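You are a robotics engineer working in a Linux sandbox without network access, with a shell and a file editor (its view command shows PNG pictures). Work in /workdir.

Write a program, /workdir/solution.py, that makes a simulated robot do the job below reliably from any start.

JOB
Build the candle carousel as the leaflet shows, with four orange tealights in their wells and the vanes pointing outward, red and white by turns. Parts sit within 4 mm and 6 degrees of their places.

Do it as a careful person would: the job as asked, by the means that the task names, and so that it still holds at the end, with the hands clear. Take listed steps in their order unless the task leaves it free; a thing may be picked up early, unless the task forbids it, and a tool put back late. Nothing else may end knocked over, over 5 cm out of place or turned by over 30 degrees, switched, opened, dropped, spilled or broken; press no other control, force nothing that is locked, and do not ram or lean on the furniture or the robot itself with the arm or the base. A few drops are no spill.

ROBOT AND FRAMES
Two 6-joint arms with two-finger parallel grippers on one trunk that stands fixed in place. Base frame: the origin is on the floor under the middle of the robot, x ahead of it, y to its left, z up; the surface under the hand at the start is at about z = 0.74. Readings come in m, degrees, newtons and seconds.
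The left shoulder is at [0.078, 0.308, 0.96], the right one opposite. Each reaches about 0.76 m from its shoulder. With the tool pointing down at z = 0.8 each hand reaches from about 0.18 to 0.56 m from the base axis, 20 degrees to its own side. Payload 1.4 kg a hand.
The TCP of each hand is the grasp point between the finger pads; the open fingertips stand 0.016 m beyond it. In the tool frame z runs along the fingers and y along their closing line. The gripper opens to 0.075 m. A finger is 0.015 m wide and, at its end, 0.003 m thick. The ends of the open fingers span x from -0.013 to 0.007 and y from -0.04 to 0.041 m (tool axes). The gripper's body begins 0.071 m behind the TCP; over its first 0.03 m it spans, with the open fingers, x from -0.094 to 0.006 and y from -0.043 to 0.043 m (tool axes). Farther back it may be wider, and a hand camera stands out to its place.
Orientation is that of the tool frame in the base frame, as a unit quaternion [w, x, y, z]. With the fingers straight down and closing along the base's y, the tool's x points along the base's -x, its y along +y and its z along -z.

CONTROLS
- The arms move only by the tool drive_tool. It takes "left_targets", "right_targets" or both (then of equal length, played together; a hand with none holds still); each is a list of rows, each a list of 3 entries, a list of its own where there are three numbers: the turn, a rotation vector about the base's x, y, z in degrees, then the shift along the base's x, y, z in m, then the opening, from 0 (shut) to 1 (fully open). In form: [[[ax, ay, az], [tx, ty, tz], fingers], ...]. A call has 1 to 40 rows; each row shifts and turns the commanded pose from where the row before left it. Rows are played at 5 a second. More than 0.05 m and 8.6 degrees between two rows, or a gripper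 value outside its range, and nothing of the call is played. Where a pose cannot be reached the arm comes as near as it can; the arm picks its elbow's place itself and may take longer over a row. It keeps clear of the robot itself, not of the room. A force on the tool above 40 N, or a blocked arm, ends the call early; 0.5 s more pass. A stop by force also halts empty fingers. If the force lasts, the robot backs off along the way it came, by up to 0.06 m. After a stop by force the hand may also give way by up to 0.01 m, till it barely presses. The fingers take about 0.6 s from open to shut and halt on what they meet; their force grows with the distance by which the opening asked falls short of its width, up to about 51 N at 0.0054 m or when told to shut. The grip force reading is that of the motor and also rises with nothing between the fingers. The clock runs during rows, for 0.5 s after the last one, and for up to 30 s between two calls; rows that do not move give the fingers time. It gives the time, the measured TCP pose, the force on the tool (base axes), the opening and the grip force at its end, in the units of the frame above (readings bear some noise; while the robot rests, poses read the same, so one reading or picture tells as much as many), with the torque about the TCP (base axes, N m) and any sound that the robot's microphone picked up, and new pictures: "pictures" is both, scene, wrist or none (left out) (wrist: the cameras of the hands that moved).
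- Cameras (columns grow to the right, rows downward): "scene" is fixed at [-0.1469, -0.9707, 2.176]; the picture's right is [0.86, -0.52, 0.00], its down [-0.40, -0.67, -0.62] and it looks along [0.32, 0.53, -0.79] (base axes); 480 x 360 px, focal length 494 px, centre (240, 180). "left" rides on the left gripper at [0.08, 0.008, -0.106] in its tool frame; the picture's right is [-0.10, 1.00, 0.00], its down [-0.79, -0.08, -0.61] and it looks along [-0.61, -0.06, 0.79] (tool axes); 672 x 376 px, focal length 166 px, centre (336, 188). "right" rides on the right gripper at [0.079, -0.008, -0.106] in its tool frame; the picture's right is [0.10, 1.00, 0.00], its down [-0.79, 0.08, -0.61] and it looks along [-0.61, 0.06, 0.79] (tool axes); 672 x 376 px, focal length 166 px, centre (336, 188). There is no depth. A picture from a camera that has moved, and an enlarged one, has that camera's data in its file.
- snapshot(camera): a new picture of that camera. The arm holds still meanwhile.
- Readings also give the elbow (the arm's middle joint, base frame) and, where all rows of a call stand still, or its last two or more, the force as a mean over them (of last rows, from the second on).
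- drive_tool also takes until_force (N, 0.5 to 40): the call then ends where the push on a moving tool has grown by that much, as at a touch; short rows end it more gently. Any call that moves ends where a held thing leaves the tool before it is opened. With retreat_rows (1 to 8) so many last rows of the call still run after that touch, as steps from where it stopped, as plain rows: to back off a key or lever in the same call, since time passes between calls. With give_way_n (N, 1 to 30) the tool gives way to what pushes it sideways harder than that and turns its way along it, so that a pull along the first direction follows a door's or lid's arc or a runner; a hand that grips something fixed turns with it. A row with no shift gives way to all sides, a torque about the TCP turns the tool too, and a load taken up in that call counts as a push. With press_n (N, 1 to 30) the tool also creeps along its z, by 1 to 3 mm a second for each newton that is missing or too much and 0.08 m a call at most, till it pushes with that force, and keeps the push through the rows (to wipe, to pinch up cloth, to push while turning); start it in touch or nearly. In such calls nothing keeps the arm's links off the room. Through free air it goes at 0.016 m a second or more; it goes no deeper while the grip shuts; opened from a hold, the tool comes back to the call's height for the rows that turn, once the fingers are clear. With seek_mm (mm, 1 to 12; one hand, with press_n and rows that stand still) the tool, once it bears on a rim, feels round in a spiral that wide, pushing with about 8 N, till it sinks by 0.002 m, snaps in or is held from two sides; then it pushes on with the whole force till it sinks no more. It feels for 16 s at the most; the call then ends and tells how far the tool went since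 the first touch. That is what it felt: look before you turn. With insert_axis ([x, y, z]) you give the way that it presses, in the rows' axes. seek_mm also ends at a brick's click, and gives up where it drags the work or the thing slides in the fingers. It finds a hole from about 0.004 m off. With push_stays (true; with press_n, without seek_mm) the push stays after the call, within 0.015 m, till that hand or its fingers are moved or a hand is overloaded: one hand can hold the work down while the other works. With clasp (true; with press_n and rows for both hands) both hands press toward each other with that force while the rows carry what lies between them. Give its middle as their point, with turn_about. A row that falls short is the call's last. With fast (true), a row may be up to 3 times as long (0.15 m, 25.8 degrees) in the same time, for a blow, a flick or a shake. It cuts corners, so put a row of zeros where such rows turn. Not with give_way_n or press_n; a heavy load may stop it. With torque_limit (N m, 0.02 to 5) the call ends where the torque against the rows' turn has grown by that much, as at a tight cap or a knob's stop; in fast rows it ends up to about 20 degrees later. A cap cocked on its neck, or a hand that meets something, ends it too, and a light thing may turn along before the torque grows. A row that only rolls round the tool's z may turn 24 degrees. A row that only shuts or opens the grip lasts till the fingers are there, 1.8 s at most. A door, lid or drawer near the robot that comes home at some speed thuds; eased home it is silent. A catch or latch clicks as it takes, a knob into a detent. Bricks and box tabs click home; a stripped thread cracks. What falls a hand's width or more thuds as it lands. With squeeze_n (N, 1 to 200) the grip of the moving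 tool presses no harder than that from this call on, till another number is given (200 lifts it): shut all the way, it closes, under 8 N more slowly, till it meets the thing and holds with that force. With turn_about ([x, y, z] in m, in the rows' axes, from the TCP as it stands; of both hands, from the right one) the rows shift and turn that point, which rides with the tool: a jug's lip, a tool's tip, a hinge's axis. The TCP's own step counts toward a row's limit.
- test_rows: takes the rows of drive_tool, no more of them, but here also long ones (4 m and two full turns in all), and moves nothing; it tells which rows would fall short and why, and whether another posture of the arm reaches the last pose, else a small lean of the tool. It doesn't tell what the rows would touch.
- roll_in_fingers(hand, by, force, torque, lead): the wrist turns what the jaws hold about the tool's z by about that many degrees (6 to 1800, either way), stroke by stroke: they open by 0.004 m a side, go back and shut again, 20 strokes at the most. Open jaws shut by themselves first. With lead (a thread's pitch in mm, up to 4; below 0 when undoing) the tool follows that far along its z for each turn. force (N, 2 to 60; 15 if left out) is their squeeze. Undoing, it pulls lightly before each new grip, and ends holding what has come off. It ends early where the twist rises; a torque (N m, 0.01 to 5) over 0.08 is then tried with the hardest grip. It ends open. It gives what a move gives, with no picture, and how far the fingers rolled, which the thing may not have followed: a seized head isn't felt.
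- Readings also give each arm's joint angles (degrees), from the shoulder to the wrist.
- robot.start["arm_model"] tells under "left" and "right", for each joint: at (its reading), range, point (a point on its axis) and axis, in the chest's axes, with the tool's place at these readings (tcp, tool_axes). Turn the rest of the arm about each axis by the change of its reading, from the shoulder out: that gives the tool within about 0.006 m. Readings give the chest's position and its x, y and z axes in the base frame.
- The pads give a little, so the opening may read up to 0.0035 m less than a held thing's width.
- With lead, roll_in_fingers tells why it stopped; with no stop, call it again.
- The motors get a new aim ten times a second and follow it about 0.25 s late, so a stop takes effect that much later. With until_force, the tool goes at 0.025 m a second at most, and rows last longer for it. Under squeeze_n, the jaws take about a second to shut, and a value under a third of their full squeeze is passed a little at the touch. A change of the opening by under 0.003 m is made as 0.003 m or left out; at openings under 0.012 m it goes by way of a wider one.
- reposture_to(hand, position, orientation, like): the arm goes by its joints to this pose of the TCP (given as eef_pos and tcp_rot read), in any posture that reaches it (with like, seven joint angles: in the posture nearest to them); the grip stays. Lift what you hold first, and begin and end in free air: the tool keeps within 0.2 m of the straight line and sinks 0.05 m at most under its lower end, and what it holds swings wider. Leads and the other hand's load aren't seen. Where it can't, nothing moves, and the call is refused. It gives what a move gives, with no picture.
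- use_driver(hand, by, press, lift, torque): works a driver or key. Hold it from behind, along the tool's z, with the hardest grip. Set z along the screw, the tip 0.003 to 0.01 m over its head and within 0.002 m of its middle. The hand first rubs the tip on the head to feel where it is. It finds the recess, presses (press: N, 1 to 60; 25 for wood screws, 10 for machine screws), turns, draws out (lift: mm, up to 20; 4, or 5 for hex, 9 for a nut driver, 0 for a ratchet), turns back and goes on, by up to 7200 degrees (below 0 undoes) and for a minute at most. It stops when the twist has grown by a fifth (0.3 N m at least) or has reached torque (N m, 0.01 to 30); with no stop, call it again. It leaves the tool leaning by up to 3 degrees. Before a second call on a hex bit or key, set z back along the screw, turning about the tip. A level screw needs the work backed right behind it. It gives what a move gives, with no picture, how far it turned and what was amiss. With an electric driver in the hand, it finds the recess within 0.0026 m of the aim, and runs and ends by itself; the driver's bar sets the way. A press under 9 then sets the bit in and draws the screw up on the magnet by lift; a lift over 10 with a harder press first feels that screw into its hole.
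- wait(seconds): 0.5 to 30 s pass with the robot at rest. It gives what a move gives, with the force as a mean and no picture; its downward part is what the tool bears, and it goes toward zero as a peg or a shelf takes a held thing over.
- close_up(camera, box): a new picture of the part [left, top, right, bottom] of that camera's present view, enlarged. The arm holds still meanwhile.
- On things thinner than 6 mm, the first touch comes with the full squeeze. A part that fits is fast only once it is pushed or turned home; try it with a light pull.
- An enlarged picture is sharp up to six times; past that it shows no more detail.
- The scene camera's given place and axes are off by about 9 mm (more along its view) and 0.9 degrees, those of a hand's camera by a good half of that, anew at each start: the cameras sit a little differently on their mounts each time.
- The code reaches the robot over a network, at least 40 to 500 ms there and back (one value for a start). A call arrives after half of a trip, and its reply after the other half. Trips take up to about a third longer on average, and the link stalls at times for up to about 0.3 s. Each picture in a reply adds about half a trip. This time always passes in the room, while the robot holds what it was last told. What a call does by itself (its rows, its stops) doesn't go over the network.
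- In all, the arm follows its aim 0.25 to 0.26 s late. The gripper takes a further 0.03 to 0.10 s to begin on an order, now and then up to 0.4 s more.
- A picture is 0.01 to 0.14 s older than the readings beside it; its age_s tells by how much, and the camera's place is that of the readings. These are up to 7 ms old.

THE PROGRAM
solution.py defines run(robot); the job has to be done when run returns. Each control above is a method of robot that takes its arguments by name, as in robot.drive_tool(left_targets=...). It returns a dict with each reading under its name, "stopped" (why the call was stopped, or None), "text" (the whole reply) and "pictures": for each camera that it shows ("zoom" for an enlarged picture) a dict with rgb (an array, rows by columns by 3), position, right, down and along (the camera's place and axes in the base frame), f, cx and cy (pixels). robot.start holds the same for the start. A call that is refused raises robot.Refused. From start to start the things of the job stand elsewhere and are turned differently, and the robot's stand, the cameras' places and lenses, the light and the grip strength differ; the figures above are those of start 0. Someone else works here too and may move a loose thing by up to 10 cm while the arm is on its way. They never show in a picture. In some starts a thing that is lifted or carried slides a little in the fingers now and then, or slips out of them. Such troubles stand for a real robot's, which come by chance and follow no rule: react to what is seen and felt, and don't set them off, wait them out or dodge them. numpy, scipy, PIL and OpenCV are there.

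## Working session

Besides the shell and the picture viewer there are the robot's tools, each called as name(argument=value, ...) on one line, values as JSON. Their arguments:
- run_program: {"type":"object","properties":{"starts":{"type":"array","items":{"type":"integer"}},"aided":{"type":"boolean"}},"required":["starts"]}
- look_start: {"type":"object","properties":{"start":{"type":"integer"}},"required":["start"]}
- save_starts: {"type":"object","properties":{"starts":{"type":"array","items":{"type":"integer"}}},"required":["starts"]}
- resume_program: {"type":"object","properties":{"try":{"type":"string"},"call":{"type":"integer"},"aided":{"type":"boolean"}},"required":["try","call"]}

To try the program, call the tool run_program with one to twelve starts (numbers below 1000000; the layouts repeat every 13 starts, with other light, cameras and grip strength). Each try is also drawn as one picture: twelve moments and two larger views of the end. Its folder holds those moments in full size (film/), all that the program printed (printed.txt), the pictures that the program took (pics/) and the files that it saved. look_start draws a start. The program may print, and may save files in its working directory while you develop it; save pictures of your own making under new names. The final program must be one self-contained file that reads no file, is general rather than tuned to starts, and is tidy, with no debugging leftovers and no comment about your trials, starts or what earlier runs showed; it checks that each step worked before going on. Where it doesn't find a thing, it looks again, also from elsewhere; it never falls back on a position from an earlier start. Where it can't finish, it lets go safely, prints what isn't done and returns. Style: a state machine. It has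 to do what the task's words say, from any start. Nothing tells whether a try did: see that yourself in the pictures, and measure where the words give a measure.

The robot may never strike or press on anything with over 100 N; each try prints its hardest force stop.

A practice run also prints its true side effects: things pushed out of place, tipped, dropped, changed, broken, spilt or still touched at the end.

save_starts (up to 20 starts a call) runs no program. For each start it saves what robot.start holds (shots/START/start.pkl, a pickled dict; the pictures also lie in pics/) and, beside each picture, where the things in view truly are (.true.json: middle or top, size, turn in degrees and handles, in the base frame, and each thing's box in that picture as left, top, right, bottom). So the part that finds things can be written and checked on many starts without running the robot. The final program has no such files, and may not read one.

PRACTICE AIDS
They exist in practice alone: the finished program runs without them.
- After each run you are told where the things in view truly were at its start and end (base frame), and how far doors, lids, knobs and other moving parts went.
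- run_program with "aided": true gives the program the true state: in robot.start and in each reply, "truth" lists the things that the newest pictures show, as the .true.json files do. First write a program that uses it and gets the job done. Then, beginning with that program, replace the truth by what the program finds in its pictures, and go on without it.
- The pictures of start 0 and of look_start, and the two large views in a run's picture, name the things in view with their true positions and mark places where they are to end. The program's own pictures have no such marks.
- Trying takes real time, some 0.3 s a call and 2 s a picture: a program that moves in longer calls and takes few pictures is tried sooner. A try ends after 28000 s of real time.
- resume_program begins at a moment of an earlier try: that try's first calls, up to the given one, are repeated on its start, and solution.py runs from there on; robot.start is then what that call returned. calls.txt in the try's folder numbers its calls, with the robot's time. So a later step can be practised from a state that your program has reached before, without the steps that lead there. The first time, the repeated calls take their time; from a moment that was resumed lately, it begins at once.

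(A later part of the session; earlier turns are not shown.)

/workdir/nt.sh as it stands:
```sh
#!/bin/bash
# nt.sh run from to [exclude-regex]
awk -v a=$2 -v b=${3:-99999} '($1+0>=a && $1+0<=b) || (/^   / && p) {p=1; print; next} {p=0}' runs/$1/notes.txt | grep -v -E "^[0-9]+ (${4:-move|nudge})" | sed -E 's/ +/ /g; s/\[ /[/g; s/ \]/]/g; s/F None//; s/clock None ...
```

resume_program(try="019_start2", call=681, aided=true)

```text
start 2: the program ran to its end; ended at 1457 s after 147 calls; force stops 0; side effects: cr vane2 is still touched; picture: runs/021_start2/film.png
truly, at the start (base frame, m): carousel base middle [0.464, 0.003, 0.753], turned 104.0 degrees; spindle middle [0.554, 0.387, 0.826], turned -89.0 degrees; wooden tree middle [0.38, 0.208, 0.787], turned -10.0 degrees; vane hub middle [0.606, 0.223, 0.761], turned -103.0 degrees; finial middle [0.554, 0.317, 0.786], turned -89.0 degrees; orange tealight middle [0.341, 0.359, 0.756], turned 18.0 degrees; orange tealight middle [0.335, 0.285, 0.756], turned -49.0 degrees; orange tealight middle [0.478, 0.383, 0.756], turned 145.0 degrees; orange tealight middle [0.426, 0.322, 0.756], turned -86.0 degrees; red vane middle [0.34, -0.179, 0.755], turned 135.0 degrees; white vane middle [0.446, -0.18, 0.765], turned -89.0 degrees; red vane middle [0.454, -0.328, 0.753], turned -114.0 degrees; white vane middle [0.356, -0.27, 0.76], turned -14.0 degrees; red vane middle [0.602, -0.169, 0.747], turned -98.0 degrees; white vane middle [0.528, -0.291, 0.765], turned -89.0 degrees; vane board middle [0.443, -0.238, 0.752], turned -89.0 degrees
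truly, at the end (base frame, m): carousel base middle [0.464, 0.003, 0.753], turned 104.0 degrees; spindle middle [0.464, 0.003, 0.821], turned -141.0 degrees; wooden tree middle [0.464, 0.003, 0.804], turned -37.0 degrees; vane hub middle [0.463, 0.004, 0.894], turned 144.0 degrees; orange tealight middle [0.5, 0.063, 0.767], turned -24.0 degrees; orange tealight middle [0.404, 0.041, 0.767], turned -88.0 degrees; orange tealight middle [0.523, -0.034, 0.767], turned 98.0 degrees; orange tealight middle [0.426, -0.057, 0.767], turned -131.0 degrees; red vane middle [0.413, 0.041, 0.906], turned 144.0 degrees; white vane middle [0.469, 0.065, 0.909], turned 84.0 degrees; red vane middle [0.427, -0.069, 0.924], turned 133.0 degrees; white vane middle [0.512, -0.032, 0.914], turned -36.0 degrees; red vane middle [0.602, -0.169, 0.747], turned -98.0 degrees; white vane middle [0.406, -0.02, 0.908], turned -156.0 degrees; vane board middle [0.443, -0.238, 0.752], turned -89.0 degrees; carousel leaflet middle [0.771, 0.009, 0.873], turned -91.0 degrees
SETBACK 744 the right arm cannot reach
SETBACK 751 the white vane is not where it was
Traceback (most recent call last):
  File "solution.py", line 2487, in run
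    job.run(getattr(job, state))
    ~~~~~~~^^^^^^^^^^^^^^^^^^^^^
  File "solution.py", line 2155, in run
    state = state()
  File "solution.py", line 2306, in carry
    meeting = planner.hand_over(arm, held, 1) or planner.hand_over(arm, held, 2)
              ~~~~~~~~~~~~~~~~~^^^^^^^^^^^^^^
  File "solution.py", line 1689, in hand_over
    return self.meeting(giver, held, [self.grips[i] for i in self.endings[taker].possible(14)])
                                                             ~~~~~~~~~~~~^^^^^^^
TypeError: 'NoneType' object is not subscriptable
```

```bash
cd /workdir && ls runs | tail -3 && W=200 ./nt.sh 021_start2 681 830 "nudge|measure|track" | cut -c1-200 | head -120
```

```text
019_start2
020_start2
021_start2
681 state CHOOSE red vane clock 1085.1 real 334 cpu 1
681 plan white vane 0 1.55 -60 right
681 state TURN_ROTOR white vane clock 1085.1 real 334 cpu 1
681 fork left -60 -60
682 move right [-50.52 -59.36 64.16 -2.54 1.57 3.66] [-0.15 -0.04 -0.21 0.41 -0.01 -0.02]
684 move left [16.76 -4.07 13. -18.84 4.1 -22.26] [0.01 -0.11 0.1 0.02 -0.11 0.03]
686 move left [-0.05 3.32 -0.37 -3.5 -0.43 -0.39] [0.01 0. 0.05 0.14 -0.01 -0.03]
688 move left [-0.35 2.18 -0.44 -2.01 -0.07 -0.23] [-0.18 -0.3 0.04 0.04 -0.09 -0.07]
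693 move left [-12.25 10.37 -16.91 17.84 -36.93 -64.55] [0.01 -0.03 -0.01 0.13 0.06 0.21]
694 move left [-2.18 -2.88 -2.04 6.06 -0.78 -2.33] [0.03 0.07 -0.26 0.06 -0.02 0.07]
695 move left [17.47 -12.12 7.12 1.97 29.66 -40.16] [-0.08 -0.25 0.08 -0.24 0.03 0.03]
696 rotor 0 2.11 3
696 state CHOOSE white vane  real 376 cpu 2
696 plan white vane 0 2.84 0 right
696 state LOCATE white vane  real 376 cpu 2
697 move left [-57.28 -28.78 22.55 21.92 0.03 87.9] [-0.57 0.28 -0.46 -0.03 1.1 -0.46]
698 move right [9.95 54.16 -28.47 -38.55 4.36 -7.35] [0.03 0.27 -0.24 -0.32 0.21 -0.15]
699 inspect white vane 0.93
700 move right [18.06 -3.96 4.62 -3.88 -4.48 17.77] [0.15 -0.11 0.4 0.05 0.12 0.11]
701 inspect white vane 0.88
701 things 
 white vane [529.11 -303.09 765.46] z[-0. -0.04 1.] yaw -90 true[528. -291. 765.] d[1.11 -12.09 0.46] yaw -89.0 tilt 2
702 state PICK white vane  real 390 cpu 4
704 move right [-12.81 10.33 -9.81 24.19 -17.38 -99.] [-0.06 -0.17 0.22 -0.3 -0.18 -0.]
706 move right [0.97 1.73 1.72 -3.26 0.22 0.78] [-0.11 0.05 -0.01 -0.03 0.14 -0.12]
708 move right [0.6 1.22 1.18 -2.39 -0.08 0.62] [-0.06 0.07 0.28 -0.18 -0.13 -0.11]
709 grasp right white vane err(tool) [-0.67 -0.26 0.1 -0.08 0.13 0.01] q [1.02 53.69 71.5 54.92 72.8 -88.89] G [19.59 0. 18.46] [-0.26 0. -0.97]
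710 width 7.0 8.0
711 move right [0.01 -2.75 -3.23 5.98 0.02 0.01] [-0.08 -0.07 -0.05 0.03 -0.03 -0.]
712 state CARRY white vane  real 406 cpu 4
712 state FIT white vane  real 406 cpu 4
713 move right [34.86 0.57 -34.39 22.12 17.21 79.63] [0.15 0.61 -0.48 0.48 0.08 0.04]
716 move left [38.71 21.08 4.71 -51.34 -12.3 66.06] [-0.04 -0.04 -0.16 0.32 -0.21 -0.08]
718 steer 6 [3.17 2.55 -7.29 1.07 -0.04 -0.44]
719 steer 6 [0.58 0.46 -0.61 1.06 -0.01 -0.47]
720 steer 6 [0.15 0.63 -1.1 1.03 0.08 -0.44]
721 steer 6 [1.35 1.62 0.94 1.23 -0.34 0.14]
722 steer 6 [1.7 0.97 1.26 1.05 -0.47 0.11]
723 steer 6 [-1.18 -0.98 0.66 0.65 0.16 0.14]
724 steer 6 [-0.84 -0.52 1.28 0.84 0.09 0.03]
725 steer 6 [-0.26 0.68 -1.86 0.77 0.28 0.1]
726 steer 6 [0.49 0.18 -0.68 0.66 0.02 0.06]
729 steer 4 [2.83 1.85 3.63 1.31 -0.81 0.07]
730 steer 4 [-0.8 -0.54 -3.43 0.25 0.71 0.06]
731 steer 4 [0.78 0.99 0.85 0.69 0.03 0.09]
732 steer 4 [-0.4 0.59 0.19 0.52 0.28 0.11]
733 steer 4 [0.09 0.17 0.16 0.45 0.21 0.07]
736 steer 4 [0.26 0.13 -0.41 0.54 0.31 0.05]
736 enter right tip [0.3 0.44 4.4] tilt [-0.54 -0.3 0.04] sd [0.19 0.16 0.21 0.19 0.2 0.26] q [35.9 50.59 38.69 79.74 90.12 -8.46]  true[426. -34. 933.] d[6.9 -9.43 0.21] yaw -134.0 tilt 5
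736 steer -3 [0.02 -0.33 -7.39 0.54 0.31 0.05]
737 steer -7 [-0.83 -0.54 -4.57 0.97 -0.19 0.02]
738 steer -8 [-0.9 -0.61 -5.15 0.99 -0.27 0.03]
739 steer -13 [-0.6 -1.02 -7.5 1.23 -0.56 -0.]
740 pushed right tip [-0.66 -0.32 -13.91] tilt [-1.83 1.37 -0.03] sd [0.35 0.3 0.52 0.2 0.21 0.26] q [35.92 52.97 38.44 79.73 90.17 -8.51] F [-0.2, -0.4, 3.2] true[425. -35. 918.] d[7.54 -8.78 -1.69] 
743 pushed right tip [-1.15 -1.48 -12.8] tilt [-1.67 2.3 -0.12] sd [0.24 0.22 0.24 0.31 0.32 0.52] q [35.96 52.84 38.47 79.83 90.15 -8.2]  true[425. -35. 918.] d[6.65 -8.49 -0.7] yaw -134.0 tilt 7
744 setback the right arm cannot reach
744 state RECOVER white vane clock 1207.7 real 453 cpu 6
746 state CHOOSE white vane clock 1210.1 real 455 cpu 6
746 plan white vane 0 0.25 0 right
746 state LOCATE white vane clock 1210.1 real 455 cpu 6
747 move left [-38.34 -21.22 -4.07 50.6 11.19 -65.55] [0.04 0.6 -0.77 0.18 0.02 -0.14]
748 move right [-2.66 -27.1 31.64 -23.46 -17.92 1.69] [0.16 0.17 -0.28 0.01 0.91 -0.52]
749 inspect white vane 0.64
750 move right [10.03 31.36 -25.41 -18.71 25.21 51.88] [-0.04 0.18 -0.34 -0.16 -0. 0.09]
751 inspect white vane 0.15
751 setback the white vane is not where it was
751 state RECOVER white vane  real 465 cpu 8
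753 state CHOOSE white vane clock 1226.8 real 467 cpu 8
754 move right [-59.15 -66.91 57.15 41.06 -8. -45.95] [0.09 0.06 0.21 0.04 0. -0.1]
755 move left [43.53 45.55 -45.08 -10.64 -10.25 35.87] [0.2 0.82 -1.38 0.53 -0.03 0.16]
756 find white vane 0.51 [0.52 0.09 0.78]
756 find white vane 0.49 [0.53 -0.13 0.76]
756 find white vane 0.46 [0.52 0.07 0.77]
756 find white vane 0.4 [0.45 -0.15 0.77]
757 move left [-11.55 16.45 -4.66 -6.02 -15.49 -34.12] [0.15 -0. -1.55 -0.04 0.29 0.18]
758 find white vane 0.42 [0.4 -0.17 0.76]
758 find white vane 0.0 [0.44 -0.27 0.77]
758 find white vane 0.62 [0.54 -0.54 0.77]
758 find white vane 0.0 [0.53 -0.53 0.76]
759 move left [-8.97 -28.21 31.91 5.71 14.52 16.77] [-0.18 0.25 -0.68 0.37 0.08 -0.29]
760 find white vane 0.0 [0.62 -0.23 0.76]
760 find white vane 0.61 [0.7 -0.3 0.77]
760 find white vane 0.53 [0.59 -0.55 0.75]
760 find white vane 0.63 [0.56 -0.12 0.77]
761 move left [-23. -35.55 22.22 9.83 11.05 -18.73] [-0.19 -0.03 0.02 -0.04 0.06 -0.35]
762 move right [11.69 1.79 1.08 -14.01 -6.59 -77.52] [0.22 -0.17 0.49 -0.1 0.18 0.08]
763 find white vane 0.54 [0.58 -0.44 0.76]
763 find white vane 0.52 [0.58 -0.43 0.76]
763 find white vane 0.5 [0.67 -0.41 0.77]
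763 find white vane 0.61 [0.32 -0.26 0.77]
764 move right [8.16 29.88 -5.28 -7.32 10.23 0.17] [0.02 -0.39 0.52 -0.12 0.01 0.29]
765 find white vane 0.64 [0.33 -0.26 0.77]
766 move right [26.72 -41.64 37.25 -19.22 -2.02 26.86] [0.3 -0.22 0.07 0.03 0.09 0.33]
767 find white vane 0.53 [0.32 -0.26 0.76]
768 move right [-27.41 41.32 -53.66 19.83 11.26 37.32] [0.07 0.02 0.05 0.12 0.05 0.22]
769 find white vane 0.54 [0.57 -0.43 0.77]
769 find white vane 0.6 [0.76 -0.58 0.77]
769 find white vane 0.49 [0.56 -0.44 0.78]
769 find white vane 0.5 [0.65 -0.39 0.76]
770 move right [7.95 4.71 7.24 -2.6 -17.72 -79.9] [0.16 0. 0.17 -0.29 0.03 0.11]
771 find white vane 0.49 [0.34 -0.24 0.77]
772 move right [36.48 -19.88 11.3 21.42 41.46 72.9] [0.23 0.11 -0.25 0.01 -0.09 0.11]
773 find white vane 0.65 [0.68 -0.39 0.76]
773 find white vane 0.56 [0.55 -0.43 0.77]
773 find white vane 0.66 [0.77 -0.58 0.77]
773 find white vane 0.6 [0.55 -0.43 0.77]
774 move right [-21.28 20.33 -14.31 -10.63 -51.03 50.02] [-0.13 0.39 -0.27 -0.11 -0.16 -0.28]
775 find white vane 0.58 [0.34 0.28 0.76]
775 find white vane 0 None
776 move right [7.17 -10.19 3.52 -43.36 34.4 72.62] [-0.08 0.12 0.16 -0.16 0.17 0.04]
777 find white vane 0.57 [0.42 -0.12 0.76]
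777 find white vane 0.51 [0.48 0.04 0.79]
777 find white vane 0.54 [0.46 -0.11 0.76]
777 find white vane 0.57 [0.59 -0.07 0.77]
778 move right [-24.32 -1.54 6.07 40.21 -25.33 -14.72] [-0.06 0.2 0.3 -0.42 -0.07 -0.17]
779 find white vane 0.46 [0.43 -0.04 0.78]
779 find white vane 0.56 [0.32 -0.23 0.76]
780 move right [4.54 16.47 -20.67 -16.79 -1.64 -45.04] [-0.29 -0.01 0.05 0.11 -0.06 -0.05]
781 find white vane 0.63 [0.65 -0.38 0.77]
781 find white vane 0.58 [0.56 -0.41 0.77]
```

View /workdir/runs/021_start2/film.png

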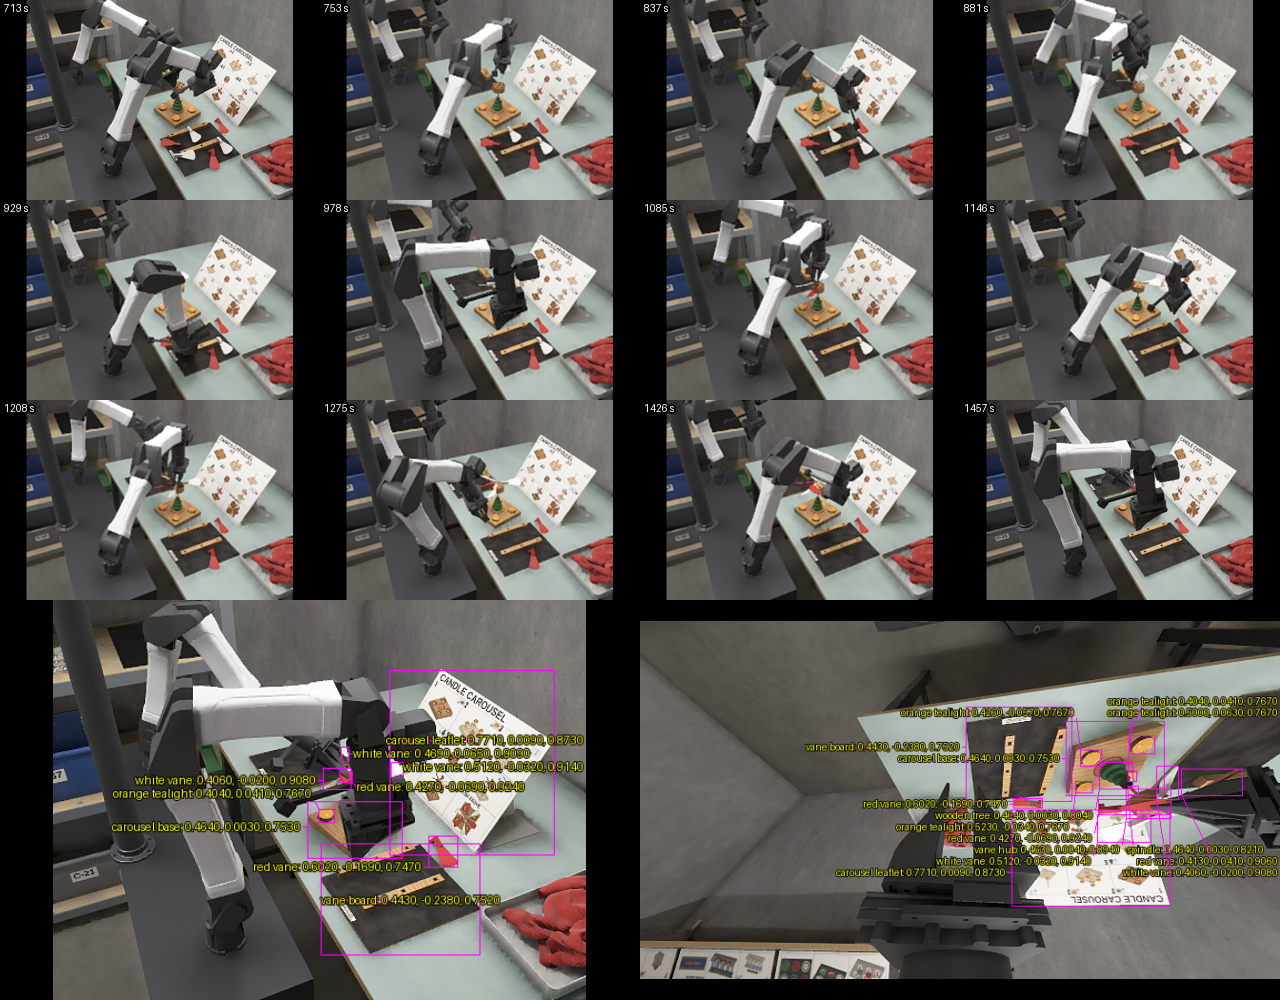

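```bash
cd /workdir && W=200 ./nt.sh 021_start2 782 830 "nudge|measure|track|find" | cut -c1-200 | head -70; cat src/f_arm.py
```

```text
782 move right [-40.49 -18.4 18.9 17.73 10.49 34.89] [0.03 -0.26 0.15 0.28 -0.11 0.01]
784 move right [1.63 -3.51 18.53 -46.61 -16.35 6.55] [-0.02 -0.18 -0.04 0.07 0.09 -0.23]
786 move right [8.54 -18.66 -12.28 60.96 12.87 -84.68] [0.25 -0.03 0.14 0.01 0.1 0.31]
787 move left [50.77 20.38 -3.89 -15.63 0.51 45.63] [-0.45 0.3 -0.58 0.36 -0.11 -0.63]
789 move left [-22.58 20.49 -33.89 3.93 21.42 -46.14] [-0. 0.22 -0.91 0.47 -0.02 0.11]
791 move left [-42.86 -37.4 57.49 -4.13 -12.97 56.23] [0.08 0.39 -0.23 -0.22 -0.23 -0.03]
793 move left [22.73 35.4 -40.54 -16.65 2.18 -127.82] [0.15 0.05 -0.46 0.11 0.37 0.1]
794 plan red vane 2 5.57 0 right
794 state LOCATE red vane  real 601 cpu 48
795 move left [-7.35 -39.74 22.93 31.56 -11.05 72.97] [-0.03 0.09 -0.28 0.1 0.03 0.2]
796 move right [2.52 34.5 6.59 -60.76 -1.42 -8.64] [0.08 0.25 -0.14 -0.12 0.07 0.12]
797 inspect red vane 0.94
798 move right [7.13 -3.31 11.97 -15.3 -7.25 47.99] [-0.24 0.25 -0.05 -0.09 0.1 -0.1]
799 inspect red vane 0.94
799 things 
 red vane [455.01 -338.27 753.46] z[0.45 -0.46 0.77] yaw -115 true[454. -328. 753.] d[1.01 -10.27 0.46] yaw -114.0 tilt 40
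799 state PICK red vane  real 615 cpu 51
801 move right [1.18 16.17 -26.21 42.76 -7.37 -107.82] [-0.04 0.34 -0.15 -0.24 0.1 0.01]
803 move right [0.91 2.15 1.24 -3.35 -0.03 0.81] [0.05 -0.2 0.27 -0.44 0.07 0.35]
805 move right [0.52 2.03 0.14 -1.96 0.03 0.16] [-0. 0.05 0.7 -0.15 -0.13 0.26]
807 grasp right red vane err(tool) [0.58 -0.01 -0.37 -0.58 -0.03 0.08] q [-3.49 41.85 96.28 38.18 74.85 -67.98] G [14.5 -5.74 14.44] [0. 0.57 -0.82]
808 width 12.7 13.7
809 move right [0.01 -3.92 -2.29 6.22 0.02 0.01] [0.02 0.38 -0.22 -0.02 -0.08 0.01]
810 state CARRY red vane  real 635 cpu 51
811 move right [15.92 -14.28 4.46 -4.7 -10.69 140.97] [-0.2 0.16 -0. -0.22 -0.13 0.02]
814 move left [51.34 18.35 34.12 -107.44 -12.14 89.41] [-0.02 -0.22 0.59 -0.29 0.1 -0.69]
816 move left [0.84 5.22 -4.49 -1.17 0.35 1.07] [-0.28 -0.54 0.59 0.14 -0.29 0.19]
818 move left [0.79 3.74 -3.18 -0.91 0.8 0.03] [-0.28 -0.33 0.2 0.18 -0.57 -0.02]
823 grasp left red vane err(tool) [-0.48 -0.23 0.22 -0.24 -0.23 -0.05] q [36.64 18.05 129.72 -32.09 78.75 88.16] G [81. 0.43 6.5] [-1. 0. 0.]
824 width 1.8 2.2
826 move right [-2.29 -3.51 -2.21 6.81 -0.67 -2.43] [-0.13 -0.13 0.57 -0.36 -0.01 -0.24]
827 move right [-25.93 -30.11 4.96 32.69 26.52 -71.95] [0.46 -0.14 0.75 -0.26 -0.13 0.3]
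828 state CARRY red vane  real 680 cpu 52


# ---------------------------------------------------------------- arms

OPEN = 0.075
FINGERTIP = 0.016
JOINT_SETS = [list(s) for n in range(7) for s in itertools.combinations(range(6), n)]


@functools.lru_cache(maxsize=None)
def jaws_shape(opening):
    """Both fingers in the tool frame; the opening is in mm."""
    s = Shape()
    stations = [(16, -5, 0, 2.65), (1.7, -17.6, 0, 5.2), (-10.9, -29.1, 0.75, 7.4), (-26, -42.6, 1.6, 13.7),
                (-36, -53, 2.2, 17.9), (-50, -90, 3.1, 23.7)]
    for side in (1, -1):
        rings = [[(x, side * (opening / 2 + y), z) for x, y in ((6, inner), (back, inner), (back, outer), (6, outer))]
                 for z, back, inner, outer in stations]
        for a, b in zip(rings, rings[1:]):
            s.prism(a, b, 'dark', lambda p, q: p[2] == q[2] == 16 or (p[2] != q[2] and (q[2] > -40 or p[0] > 0)))
        s.box((-94, side * opening / 2, -70), (6, side * (opening / 2 + 28), -50), None)
    return s.done()


def jaws(width):
    return jaws_shape(round(width / MM))


def palm_shape():
    """The rail, the camera's rod and the camera."""
    s = Shape(3)
    s.box((-94, -45, -101), (6, 45, -70), None)
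    s.box((-20, -13, -114), (45, 13, -98), None)
    s.box((45, -23, -124), (99, 23, -89), None)
    return s.done()


PALM = palm_shape()


class Arm(Node):
    """One arm. As a frame it is the tool, where it truly is; q are the true joint angles."""

    # The filter's flaws per joint: offset, sag under the load, play, and what is left over.
    FLAWS = np.array([[1.0, 1.0, 1.2, 2.5, 2.5, 2.5], [0, 0.08, 0.1, 0.5, 0.7, 0],
                      [0.04, 0.05, 0.05, 0.04, 0.04, 0.05], [0.13, 0.17, 0.25, 0.35, 0.25, 0.3]]) * RAD
    USUAL = np.array([[0] * 6, [0, 0.05, 0, 0.3, 0.4, 0], [-0.14, -0.05, -0.03, -0.04, -0.06, 0], [0] * 6]) * RAD
    # How far the aim has to lead a joint before it moves up or down against its friction: unloaded, and per N m.
    FRICTION = np.array([[0.57, 0.39, 0.36, 1.03, 1.25, 0.84], [-0.51, -0.35, -0.82, -1.13, -1.19, -0.86]]) * RAD
    BINDING = np.array([[0, 0.12, 0.12, 0.37, 0, 0], [0, -0.2, -0.11, -0.2, 0, 0]]) * RAD
    SCATTER = np.array([0.08, 0.09, 0.15, 0.13, 0.08, 0.1]) * RAD
    SPAN = np.array([[-110, -70, 24, -90, 14, -120], [110, 120, 160, 90, 166, 120]]) * RAD
    RADII = np.array([0.045] * 4 + [0.04] * 5 + [0.042, 0.04, 0.04, 0.034, 0.034])

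    def __init__(self, robot, side, belief):
        self.robot, self.side, self.sign, self.belief = robot, side, 1 if side == 'left' else -1, belief
        start = robot.start
        self.chain = Chain(start['arm_model'][side], pose(np.array(start['chest axes']).T, start['chest position']))
        self.shoulder = self.chain.points[0]
        lever = carry(-self.shoulder)
        self.parent = Node(belief, np.eye(4), None, lever @ doubt([1.5, 1.5, 5], [0.4, 0.7, 0.05]) @ lever.T)
        self.flaws = self.USUAL.copy()
        self.slot = belief.enrol(self, np.diag(self.FLAWS.ravel() ** 2))
        self.mount = pose(frame([-0.609, -0.06 * self.sign, 0.791], [-0.097 * self.sign, 0.9953, 0]),
                          [0.0798, 0.008 * self.sign, -0.1061])
        self.camera = Node(belief, self.mount, self, doubt([5, 3.5, 5], 0.6))
        self.motors, self.play = None, np.zeros(6)
        self.read(start)
        self.aim, self.opening, self.friction = self.motors.copy(), 1.0, self.FRICTION.copy()
        self.leaning = np.zeros(6)
        self.cast, self.held, self.grip = np.zeros(2), None, None

    @property
    def load(self):
        return self.held and (self.held.shape, self.held.local)

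    def absorb(self, step):
        self.flaws += step.reshape(4, 6)
        self.place()

    def place(self):
        self.q = self.motors + (self.flaws * self.weights).sum(0)
        self.local, self.J = self.chain.jacobian(self.q)
        self.low = np.maximum(self.chain.low, self.SPAN[0]) + self.flaws[0]
        self.high = np.minimum(self.chain.high, self.SPAN[1]) + self.flaws[0]

    def own_jacobian(self):
        return np.hstack([self.J * w for w in self.weights])

    def loads(self, q):
        """The torque of the arm's own weight at each joint."""
        T, P, A = self.chain.links(q)
        places = np.array([P[0], *((P[1:4] + P[2:5]) / 2), P[5], apply(T, (-0.044, 0, -0.09))])
        beyond = np.triu(np.ones((6, 6))) * [0, 1.24, 0.85, 0.46, 0.35, 0.6]
        levers = beyond @ places - beyond.sum(1)[:, None] * P
        return 9.81 * (levers[:, 0] * A[:, 1] - levers[:, 1] * A[:, 0])

    def follow(self, T, q):
        """Takes in where the motors are, from the tool's pose as read and rough joint angles."""
        guess, J = self.chain.jacobian(q)
        trust = np.repeat([1e4, 1e3], 3)
        q = q + np.linalg.lstsq(np.vstack([J * trust[:, None], np.eye(6) * 1.5e3]),
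                                np.r_[gap(guess, T) * trust, np.zeros(6)], rcond=None)[0]
        if self.motors is not None:
            moved = q - self.motors
            self.play = np.clip(self.play + moved / (0.15 * RAD) * (np.abs(moved) > 0.05 * RAD), -1, 1)
            keep = np.exp(-((np.abs(moved) + 0.3 * np.abs(moved).max()) / (25 * RAD)) ** 1.3)
            self.flaws[3] *= keep
            self.unsettle(keep)
        self.motors, self.weights = q, np.array([np.ones(6), self.loads(q), self.play, np.ones(6)])
        self.place()

    def unsettle(self, keep):
        self.belief.fade(slice(self.slot.stop - 6, self.slot.stop), keep, np.diag((1 - keep ** 2) * self.FLAWS[3] ** 2))

    def read(self, reply):
        self.width = reply[self.side + '_gripper_width']
        self.follow(from_reading(reply[self.side + '_eef_pos'], reply[self.side + '_tcp_rot']),
                    np.array(reply[self.side + '_joint angles'])[Chain.JOINTS] * RAD)

    def pose_at(self, q):
        return self.parent.T @ self.chain.forward(q)

    def balls(self, q):
        """The tool's pose, and the middles of balls that cover the links."""
        T, P, A = self.chain.links(q)
        motor = unit(P[4] - P[5] - (P[4] - P[5]) @ A[5] * A[5])
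        middles = [*np.linspace(P[1], P[2], 5)[1:], *np.linspace(P[2], P[3], 6)[1:], P[4] + 0.025 * motor, P[4],
                   (P[3] + P[5]) / 2, P[5] - 0.01 * T[:3, 2], P[5] + 0.02 * T[:3, 2]]
        return self.parent.T @ T, apply(self.parent.T, middles)

    def solve(self, T):
        """Joint angles for one pose or many, and how far they are from their ends and from awkward postures."""
        q = self.chain.inverse(inv(self.parent.T) @ T)
        return q, np.nan_to_num(np.minimum(q - self.low, self.high - q).min(-1), nan=-1.0)

    def lens(self, T=None):
        whole = self.robot.start['pictures'][self.side]
        C = self.camera.T if T is None else T @ self.camera.local
        return Lens(C, whole['f'], whole['rgb'].shape[1::-1], (whole['cx'], whole['cy']))

    def view(self, picture):
        C = pose(frame(picture['along'], picture['right']), picture['position'])
        self.follow(C @ inv(self.mount), self.motors)
        return View(picture, self.camera.T, self.cast)

    def look(self, points, border=0.008):
        """A picture that shows the points as large as is of use."""
        lens = self.lens()
        uv, depth = lens.project(np.atleast_2d(points))
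        scale = lens.f / np.maximum(depth, 0.03)
        low = np.clip(uv - border * scale[:, None], 0, lens.size).min(0)
        high = np.clip(uv + border * scale[:, None], 0, lens.size).max(0)
        half = lens.size / 2 * min(1, max(*((high - low) / lens.size), 1 / 6, 0.2 * MM * scale.mean()))
        centre = np.clip((low + high) / 2, half, lens.size - half)
        box = [int(round(x)) for x in (*(centre - half), *(centre + half))]
        return self.view(self.robot.close_up(camera=self.side, box=box)['pictures']['zoom'])

    def drive(self, aims, **options):
        """Plays the motors' aims, in rows that are short enough."""
        rows, T = [], self.chain.forward(self.aim)
        for aim in aims:
            step = gap(T, self.chain.forward(aim))
            count = int(max(np.linalg.norm(step[:3]) / 0.044, np.linalg.norm(step[3:]) / (7.6 * RAD))) + 1
            for q in np.linspace(self.aim, aim, count + 1)[1:]:
                last, T = T, self.chain.forward(q)
                step = gap(last, T)
                rows.append([(step[3:] / RAD).tolist(), step[:3].tolist(), self.opening])
            self.aim = aim
        for first in range(0, len(rows), 40):
            reply = self.robot.drive_tool(**{self.side + '_targets': rows[first:first + 40]}, **options)
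            self.read(reply)
            if reply['stopped']:
                self.aim = self.motors.copy()
                raise Setback(f'the {self.side} arm was stopped: {reply["stopped"]}')

    def lead(self, way, q):
        """How far the aim has to lead the joints for them to move that way (1 or -1), or to stay put (0)."""
        up, down = self.friction + self.BINDING * np.abs(self.loads(q))
        return (up + down) / 2 + way * (up - down) / 2

    def motor_step(self, q):
        return q - self.q - self.flaws[1] * (self.loads(q) - self.weights[1])

    def move(self, path, pace=0.04):
        """Runs through the joint angles of path, each joint led by its friction; pace is in m a row."""
        goals = [self.motors] + [self.motors + self.motor_step(q) for q in path]
        steps = [gap(self.chain.forward(a), self.chain.forward(b)) for a, b in zip(goals, goals[1:])]
        marks = np.cumsum([0] + [max(np.linalg.norm(s[:3]), 0.33 * np.linalg.norm(s[3:]), 1e-6) for s in steps])
        times = np.linspace(0, 1, int(1.35 * marks[-1] / pace) + 3)
        times = marks[-1] * (0.3 * times + 0.7 * times ** 2 * (3 - 2 * times))
        ways = np.diff(goals, axis=0)
        ways = np.sign(ways) * (np.abs(ways) > 0.04 * RAD)
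        aims = [np.array([np.interp(t, marks, column) for column in np.transpose(goals)]) for t in times]
        aims = [q + self.lead(ways[min(np.searchsorted(marks, t, 'right'), len(ways)) - 1], q) for t, q in zip(times, aims)]
        self.leaning = np.zeros(6)
        self.drive(aims + [aims[-1]] * 3 + [goals[-1] + self.lead(0, goals[-1])])
        note('move', self.side, (goals[-1] - goals[0]) / RAD, (self.motors - goals[-1]) / RAD)
        miss = np.clip(goals[-1] - self.motors, -0.6 * RAD, 0.6 * RAD) * (np.abs(goals[-1] - goals[0]) > 1 * RAD)
        self.friction += 0.2 * miss * (ways[-1] == [[1], [-1]])
        self.friction = np.clip(self.friction, self.FRICTION - 0.6 * RAD, self.FRICTION + 0.6 * RAD)

    def relax(self):
        """Aims each joint where it is, so that the arm neither creeps nor presses on anything."""
        self.leaning = np.zeros(6)
        self.drive([self.motors + self.lead(0, self.q)] * 2)

    def fingers(self, width, squeeze=10):
        self.opening = min(1.0, width / OPEN)
        self.drive([self.aim] * (3 if width else 7), squeeze_n=squeeze)

    def line(self, T, least=1 * RAD):
        """Joint angles along the straight way to the pose T."""
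        step = gap(self.T, T)
        count = int(np.linalg.norm(step[:3]) / 0.015) + 1
        q, room = self.solve(np.array([nudged(self.T, step * (k + 1) / count) for k in range(count)]))
        if room[-1] < least or room.min() < -2 * RAD:
            raise Setback(f'the {self.side} arm cannot reach')
        return list(q)

    def glide(self, T, pace=0.012):
        self.move(self.line(T), pace)

    def best_step(self, point, step, weights):
        """Joint steps for a small step of a point of the hand; weights @ error tells how much an error matters.
        A joint that is left stuck stays exact, so only those move that gain more than they scatter."""
        J = weights @ carry(point - self.T[:3, 3]) @ np.kron(np.eye(2), self.parent.T[:3, :3]) @ self.J
        want, options = weights @ step, []
        scatter = self.SCATTER / (1, 1, math.sin(self.q[2] / 2), 1, 1, 1)
        for joints in JOINT_SETS:
            A, dq = J[:, joints], np.zeros(6)
            dq[joints] = np.linalg.solve(A.T @ A + 300 * np.eye(len(joints)), A.T @ want)
            cost = ((J @ dq - want) ** 2).sum() + ((A * scatter[joints]) ** 2).sum() + 0.3 * len(joints)
            outside = (np.minimum(self.q + dq - self.low, self.high - self.q - dq)[joints] < 0).any()
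            options.append((cost + 1e3 * outside, joints, dq))
        return min(options, key=lambda option: option[0])[2]

    def nudge(self, point, step, weights):
        """Takes such a step if it does any good. A joint is first led a little short; while it goes on the same way,
        it keeps leaning on its friction."""
        dq = self.best_step(point, step, weights)
        if not dq.any():
            return False
        way, q = np.sign(dq), self.q + dq
        note('before nudge', self)
        dq = self.motor_step(q) * np.abs(way)
        going_on = (way == self.leaning) & (way != 0)
        aim = np.where(going_on, self.aim, self.motors + self.lead(way, q) - way * 0.15 * RAD) + dq
        self.drive(np.linspace(aim - dq, aim, int(np.linalg.norm(step[:3]) / 0.004) + 2)[1:])
        self.leaning = way
        note('nudge', dq / RAD, (self.motors - Dev.motors) / RAD, going_on * 1)
        return True
```

```bash
cd /workdir && cat src/g_scene.py src/e_belief.py
```

```text
# ---------------------------------------------------------------- the scene

INVENTORY = list(FLAT) + [HUB, TREE] + [TEALIGHT] * 4 + [FINIAL, SPINDLE] + list(VANES) * 3
WARM = ('wood', 'wax', 'brass')
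GRID = 0.003
WORK_AREA = np.stack(np.meshgrid(np.arange(0.1, 0.8, GRID), np.arange(-0.62, 0.66, GRID), TABLE + 0.02), -1)[:, :, 0]


class Scene:
    """Both arms and all things, kept up to date from the hand cameras."""

    def __init__(self, robot):
        self.belief = Belief()
        self.arms = [Arm(robot, side, self.belief) for side in ('left', 'right')]
        self.things = [Thing(self.belief, kind) for kind in INVENTORY]
        self.base, self.surveyed = self.things[0], False

    def of_kind(self, *kinds):
        return [t for t in self.things if t.kind in kinds]

    def loose(self):
        return [t for t in self.things if t.kind not in FLAT and not t.seat]

    def other(self, arm):
        return self.arms[arm is self.arms[0]]

    def blockers(self, *skip):
        found = [(t.shape, t.T) for t in self.things if t.known and t not in skip]
        return found + [(s, arm.T) for arm in self.arms if arm not in skip for s in (jaws(arm.width), PALM)]

    def masks(self, kind, skip=None):
        """What has to be left out of a picture before the kind's colour is judged."""
        alike = WARM if kind.colour in WARM else (kind.colour,)
        masks = [(jaws(arm.width).pieces + PALM.pieces[:2], arm.T) for arm in self.arms]
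        for t in self.things:
            if t.known and t is not skip and (t.kind.colour in alike or kind in BOARDS or t.kind is LEAFLET):
                masks.append((t.shape.pieces, t.T))
            elif t.known and t.kind in BOARDS and kind.colour in WARM[:2]:
                masks.append((t.shape.pieces[1:], t.T))
        return masks

    def look(self, arm, node, points, border=0.006):
        """A picture of some points of the node, wide enough for what is in doubt."""
        H = node.against(arm.camera)
        return arm.look(points, border + 2 * math.sqrt(np.trace(H[:3] @ self.belief.P @ H[:3].T)))

    def weigh(self, arm, node, fit):
        """Corrects the belief by a fit, unless the two are too far apart for both to be right."""
        step, H = gap(node.T, fit.T), fit.rows @ node.against(arm.camera)
        values, turn = fit.values + fit.rows @ step, np.linalg.norm(step[3:])
        bend = doubt(turn * (0.1 * turn + 0.5 * np.linalg.norm(step[:3])) / MM, 0.3 * turn ** 2 / RAD)
        noise = fit.noise + fit.rows @ bend @ fit.rows.T
        fit.surprise = values @ np.linalg.solve(H @ self.belief.P @ H.T + noise, values)
        if fit.surprise > 45:
            return False
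        self.belief.correct(H, values, noise * max(1.0, fit.surprise / 12))
        fit.view.C = arm.camera.T
        return True

    def measure(self, arm, view, node, shape, least=0.55):
        """Fits the shape where the node is thought to be; tells whether the picture bears that out."""
        view.C, H = arm.camera.T, node.against(arm.camera)
        fit = Fit(view, shape, node.T, H @ self.belief.P @ H.T * 1.5 + doubt(0.2, 0.2), self.blockers(node))
        note('before', node)
        good = fit.support >= least and fit.shown > 0.12 and self.weigh(arm, node, fit)
        note('measure', arm.side, node, good, fit)
        return good

    def track(self, arm, view, thing, slack, tries=20):
        """Measures a thing that may have shifted by slack (a covariance in its parent's axes), if it is still there."""
        if self.measure(arm, view, thing, thing.shape, 0.75):
            return True
        H, kind = thing.against(arm.camera), thing.kind
        covariance = H @ self.belief.P @ H.T + thing.axes() @ slack @ thing.axes().T + doubt(1.5, 0.5)
        blockers, masks = self.blockers(thing), self.masks(kind, thing)
        steps = RANDOM.multivariate_normal(np.zeros(6), covariance, tries) * np.linspace(0, 1.3, tries)[:, None]
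        fits = [Fit(view, thing.shape, nudged(thing.T, step), covariance / 2, blockers) for step in steps]
        fits = sorted(fits, key=lambda fit: -fit.support)[:6]
        mark, fit = max(((fit.support + 0.2 * likeness(view, kind, fit.T, masks), fit) for fit in fits), key=lambda m: m[0])
        note('track', kind.name, round(mark, 2), round(fit.support, 2), gap(thing.T, fit.T) / np.repeat([MM, RAD], 3))
        if mark < 0.55 or fit.shown < 0.12:
            return False
        seen = inv(view.C) @ kind.nearest(fit.T, thing.T)
        if self.weigh_again(arm, view, thing, seen):
            return True
        if mark < 0.72:
            return False
        thing.loosen(slack)
        arm.unsettle(np.full(6, 0.7))
        return self.weigh_again(arm, view, thing, seen)

    def seeds(self, view, kind, skip=None):
        """Places where the picture has a spot of the kind's colour and size that nothing known explains."""
        if kind is LEAFLET:
            return [self.base.middle + (x, y, -0.003) for x, y in ((0.22, 0.03), (0.3, -0.05))]
        field = ramp(view.field(kind.colour, WORK_AREA, self.masks(kind, skip)), 0.35, 0.9)
        size = kind.blob / GRID
        spots = cv2.GaussianBlur(field, (0, 0), size) - cv2.GaussianBlur(field, (0, 0), 2.2 * size)
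        peaks = (spots == ndimage.maximum_filter(spots, int(kind.span / GRID))) & (spots > 0.12)
        return WORK_AREA[peaks][np.argsort(-spots[peaks])]

    def first_doubt(self, kind, view, T):
        """How well a silhouette tells the pose: well across the line of sight, poorly along it."""
        if kind in FLAT:
            return doubt(12, 5) if kind is BASE else doubt([10, 10, 2], [0.5, 0.5, 4])
        ray = unit(apply(T, kind.heart) - view.eye)
        covariance = doubt(2, 11)
        covariance[:3, :3] += np.outer(ray, ray) * (0.008 / min(ray[2], -0.4)) ** 2
        lever = carry(T[:3, 3] - apply(T, kind.heart))
        return lever @ covariance @ lever.T

    def guesses(self, view, thing, point):
        kind, floor = thing.kind, TABLE + (0 if thing.kind in FLAT else 0.006)
        if self.base.known and kind not in FLAT:
            top = view.on_level(view.project(point)[0], self.base.T[2, 3])
            floor = top[2] if np.abs(apply(inv(self.base.T), top)).max() < 0.075 else floor
        match = Match(view, kind, point, self.masks(kind, thing), 1.3 if kind in BOARDS else 0.6)
        return match.guesses(floor, 8 if kind.folds == 1 else 4)

    def board_of(self, kind):
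        return self.of_kind(VANE_BOARD if kind in VANES else SPINDLE_BOARD)[0]

    def likely(self, kind, point):
        """Whether the point is on or near the board on which the kind comes."""
        board = self.board_of(kind)
        return kind in FLAT or (board.known and (np.abs(apply(inv(board.T), point))[:2] < (0.23, 0.19)).all())

    def judge(self, thing, T, views, covariance=None):
        """Refines a guess in each of the pictures in turn; gives how well they bear it out, and the result."""
        kind, marks, blockers, masks = thing.kind, [], self.blockers(thing), self.masks(thing.kind, thing)
        covariance = self.first_doubt(kind, views[0], T) if covariance is None else covariance
        for view in views:
            fit = Fit(view, kind.shape, T, covariance, blockers)
            marks.append(math.sqrt(fit.support * max(likeness(view, kind, fit.T, masks), 0)))
            T, covariance = fit.T, fit.covariance + doubt(1.5, 1.5)
        return np.mean(marks), T

    def adopt(self, arm, view, thing, T, covariance=None):
        """Takes the thing to be where a search of the picture has found it."""
        T = thing.kind.nearest(T, thing.T)
        seen = inv(view.C) @ T
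        if thing.kind in FLAT:
            level = pose(frame(EZ, T[:3, 0]), [*T[:2, 3], TABLE - thing.shape.corners[:, 2].min()])
            thing.reset(level, None, doubt([40, 40, 0.1 if thing is self.base else 1], [0.03, 0.03, 10]))
        else:
            thing.reset(T, None, covariance)
        thing.known = True
        self.weigh_again(arm, view, thing, seen)
        return True

    def weigh_again(self, arm, view, thing, seen):
        """Weighs a pose in the camera's frame that may be far from the belief, in two goes."""
        for _ in range(2):
            fit = Fit(view, thing.shape, view.C @ seen, doubt(2, 2), self.blockers(thing))
            if not fit.support or not self.weigh(arm, thing, fit):
                return False
        return True

    def find(self, arm, view, thing, points):
        """Searches the picture round the points for the thing; points that lead nowhere are used up.
        One picture can't tell a standing rod from a lying one, so its hole in the rack is tried first."""
        kind, board = thing.kind, self.board_of(thing.kind)
        if kind in RACKED and board.known:
            mark, T = self.judge(thing, board.T @ RACKED[kind], [view], doubt(3, 2))
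            note('find', 'racked', kind.name, round(mark, 2))
            if mark > 0.65 * kind.mark:
                return self.adopt(arm, view, thing, T, doubt(4, 3))
        while points:
            marks = [self.judge(thing, T, [view]) for T in self.guesses(view, thing, points.pop(0))]
            mark, T = max(marks, key=lambda m: m[0], default=(0, None))
            note('find', kind.name, round(mark, 2), T if T is None else apply(T, kind.heart))
            if mark > kind.mark:
                return self.adopt(arm, view, thing, T, 2 * self.first_doubt(kind, view, T))
        return False

    def sight_base(self, arm, view):
        """Measures the base, which ties the arms together, also where it shows far from where it is expected."""
        base = self.base
        if self.measure(arm, view, base, base.shape, 0.7):
            return True
        marks = [self.judge(base, T, [view]) for p in self.seeds(view, BASE, base)[:2] for T in self.guesses(view, base, p)]
        mark, T = max(marks, key=lambda m: m[0], default=(0, None))
        note('base again', round(mark, 2))
        if mark < BASE.mark:
            return False
        if not self.weigh_again(arm, view, base, inv(view.C) @ BASE.nearest(T, base.T)):
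            self.adopt(arm, view, base, T)
        return True

    def scan(self, arm, view, kinds=INVENTORY, anywhere=False):
        """Looks in the picture for the things that are missing."""
        for kind in dict.fromkeys(kinds):
            missing = [t for t in self.of_kind(kind) if not t.known]
            points = self.seeds(view, kind) if missing else []
            points = [p for p in points if anywhere or self.likely(kind, p)][:len(missing) + 3]
            for thing in missing:
                if self.find(arm, view, thing, points):
                    points = [p for p in points if np.linalg.norm(p - thing.middle) > 0.6 * kind.span]


# ---------------------------------------------------------------- what is known, and how well

class Setback(Exception):
    """A step did not work out."""


class Vanished(Setback):
    """A thing is not to be seen where it should be."""


class Belief:
    """One Kalman filter over the flaws of both arms and the poses of all things."""

    def __init__(self):
        self.P, self.members = np.zeros((0, 0)), []

    def enrol(self, member, covariance):
        n = len(self.P)
        self.P = block_diag(self.P, covariance)
        self.members.append(member)
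        return slice(n, len(self.P))

    def correct(self, H, values, noise):
        PH = self.P @ H.T
        gain = PH @ np.linalg.inv(H @ PH + noise)
        self.P = self.P - gain @ PH.T
        self.P = (self.P + self.P.T) / 2
        for member in self.members:
            member.absorb(gain[member.slot] @ values)

    def fade(self, slot, keep, covariance):
        """Keeps only that share of what is known of the slot, and adds new doubt."""
        self.P[slot] *= np.reshape(keep, (-1, 1))
        self.P[:, slot] *= keep
        self.P[slot, slot] += covariance


class Node:
    """A frame that rides on a parent frame, or stands in the room if it has none."""

    def __init__(self, belief, local, parent, covariance):
        self.belief, self.local, self.parent = belief, local, parent
        self.slot = belief.enrol(self, covariance)

    @property
    def T(self):
        return self.parent.T @ self.local if self.parent else self.local

    def absorb(self, step):
        self.local = nudged(self.local, step)

    def own_jacobian(self):
        return np.eye(6)

    def jacobian(self, point):
        """How the filter's state shifts this frame at a point of the room, and turns it."""
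        J = self.parent.jacobian(point) if self.parent else np.zeros((6, len(self.belief.P)))
        J[:, self.slot] += carry(point - self.T[:3, 3]) @ self.axes() @ self.own_jacobian()
        return J

    def axes(self):
        return np.kron(np.eye(2), self.parent.T[:3, :3] if self.parent else np.eye(3))

    def against(self, other):
        """The jacobian of this frame as seen from another."""
        point = self.T[:3, 3]
        return self.jacobian(point) - (other.jacobian(point) if other else 0)

    def attach(self, parent):
        """From now on the frame rides on that parent."""
        T, J, M = self.T, self.against(parent), np.eye(len(self.belief.P))
        self.parent, self.local = parent, inv(parent.T) @ T if parent else T
        M[self.slot] = self.axes().T @ J
        self.belief.P = M @ self.belief.P @ M.T

    def reset(self, local, parent, covariance):
        self.local, self.parent = local, parent
        self.belief.fade(self.slot, 0.0, covariance)

    def loosen(self, covariance):
        self.belief.fade(self.slot, 1.0, covariance)

    @contextlib.contextmanager
    def supposed_turned(self, spin):
        """For planning: as if the frame had turned about its z axis."""
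        local, self.local = self.local, self.local @ pose(rot(EZ * spin))
        try:
            yield
        finally:
            self.local = local


class Thing(Node):
    """One thing of the job. seat is its place once it has been put there."""

    def __init__(self, belief, kind):
        super().__init__(belief, np.eye(4), None, doubt(1, 1))
        self.kind, self.shape = kind, kind.shape
        self.known, self.seat = False, None

    @property
    def middle(self):
        return apply(self.T, self.shape.middle)

    @property
    def corners(self):
        return apply(self.T, self.shape.corners)

    def sight(self, point=None, radius=0.05):
        """Points that stand for the thing (near a point) when a view of it is planned, and the thing."""
        P = apply(self.T, np.vstack([self.shape.skin, self.shape.rows[::3, :3]]))
        P = P if point is None else P[np.linalg.norm(P - point, axis=1) < radius]
        return P[RANDOM.permutation(len(P))[:60]], self
```

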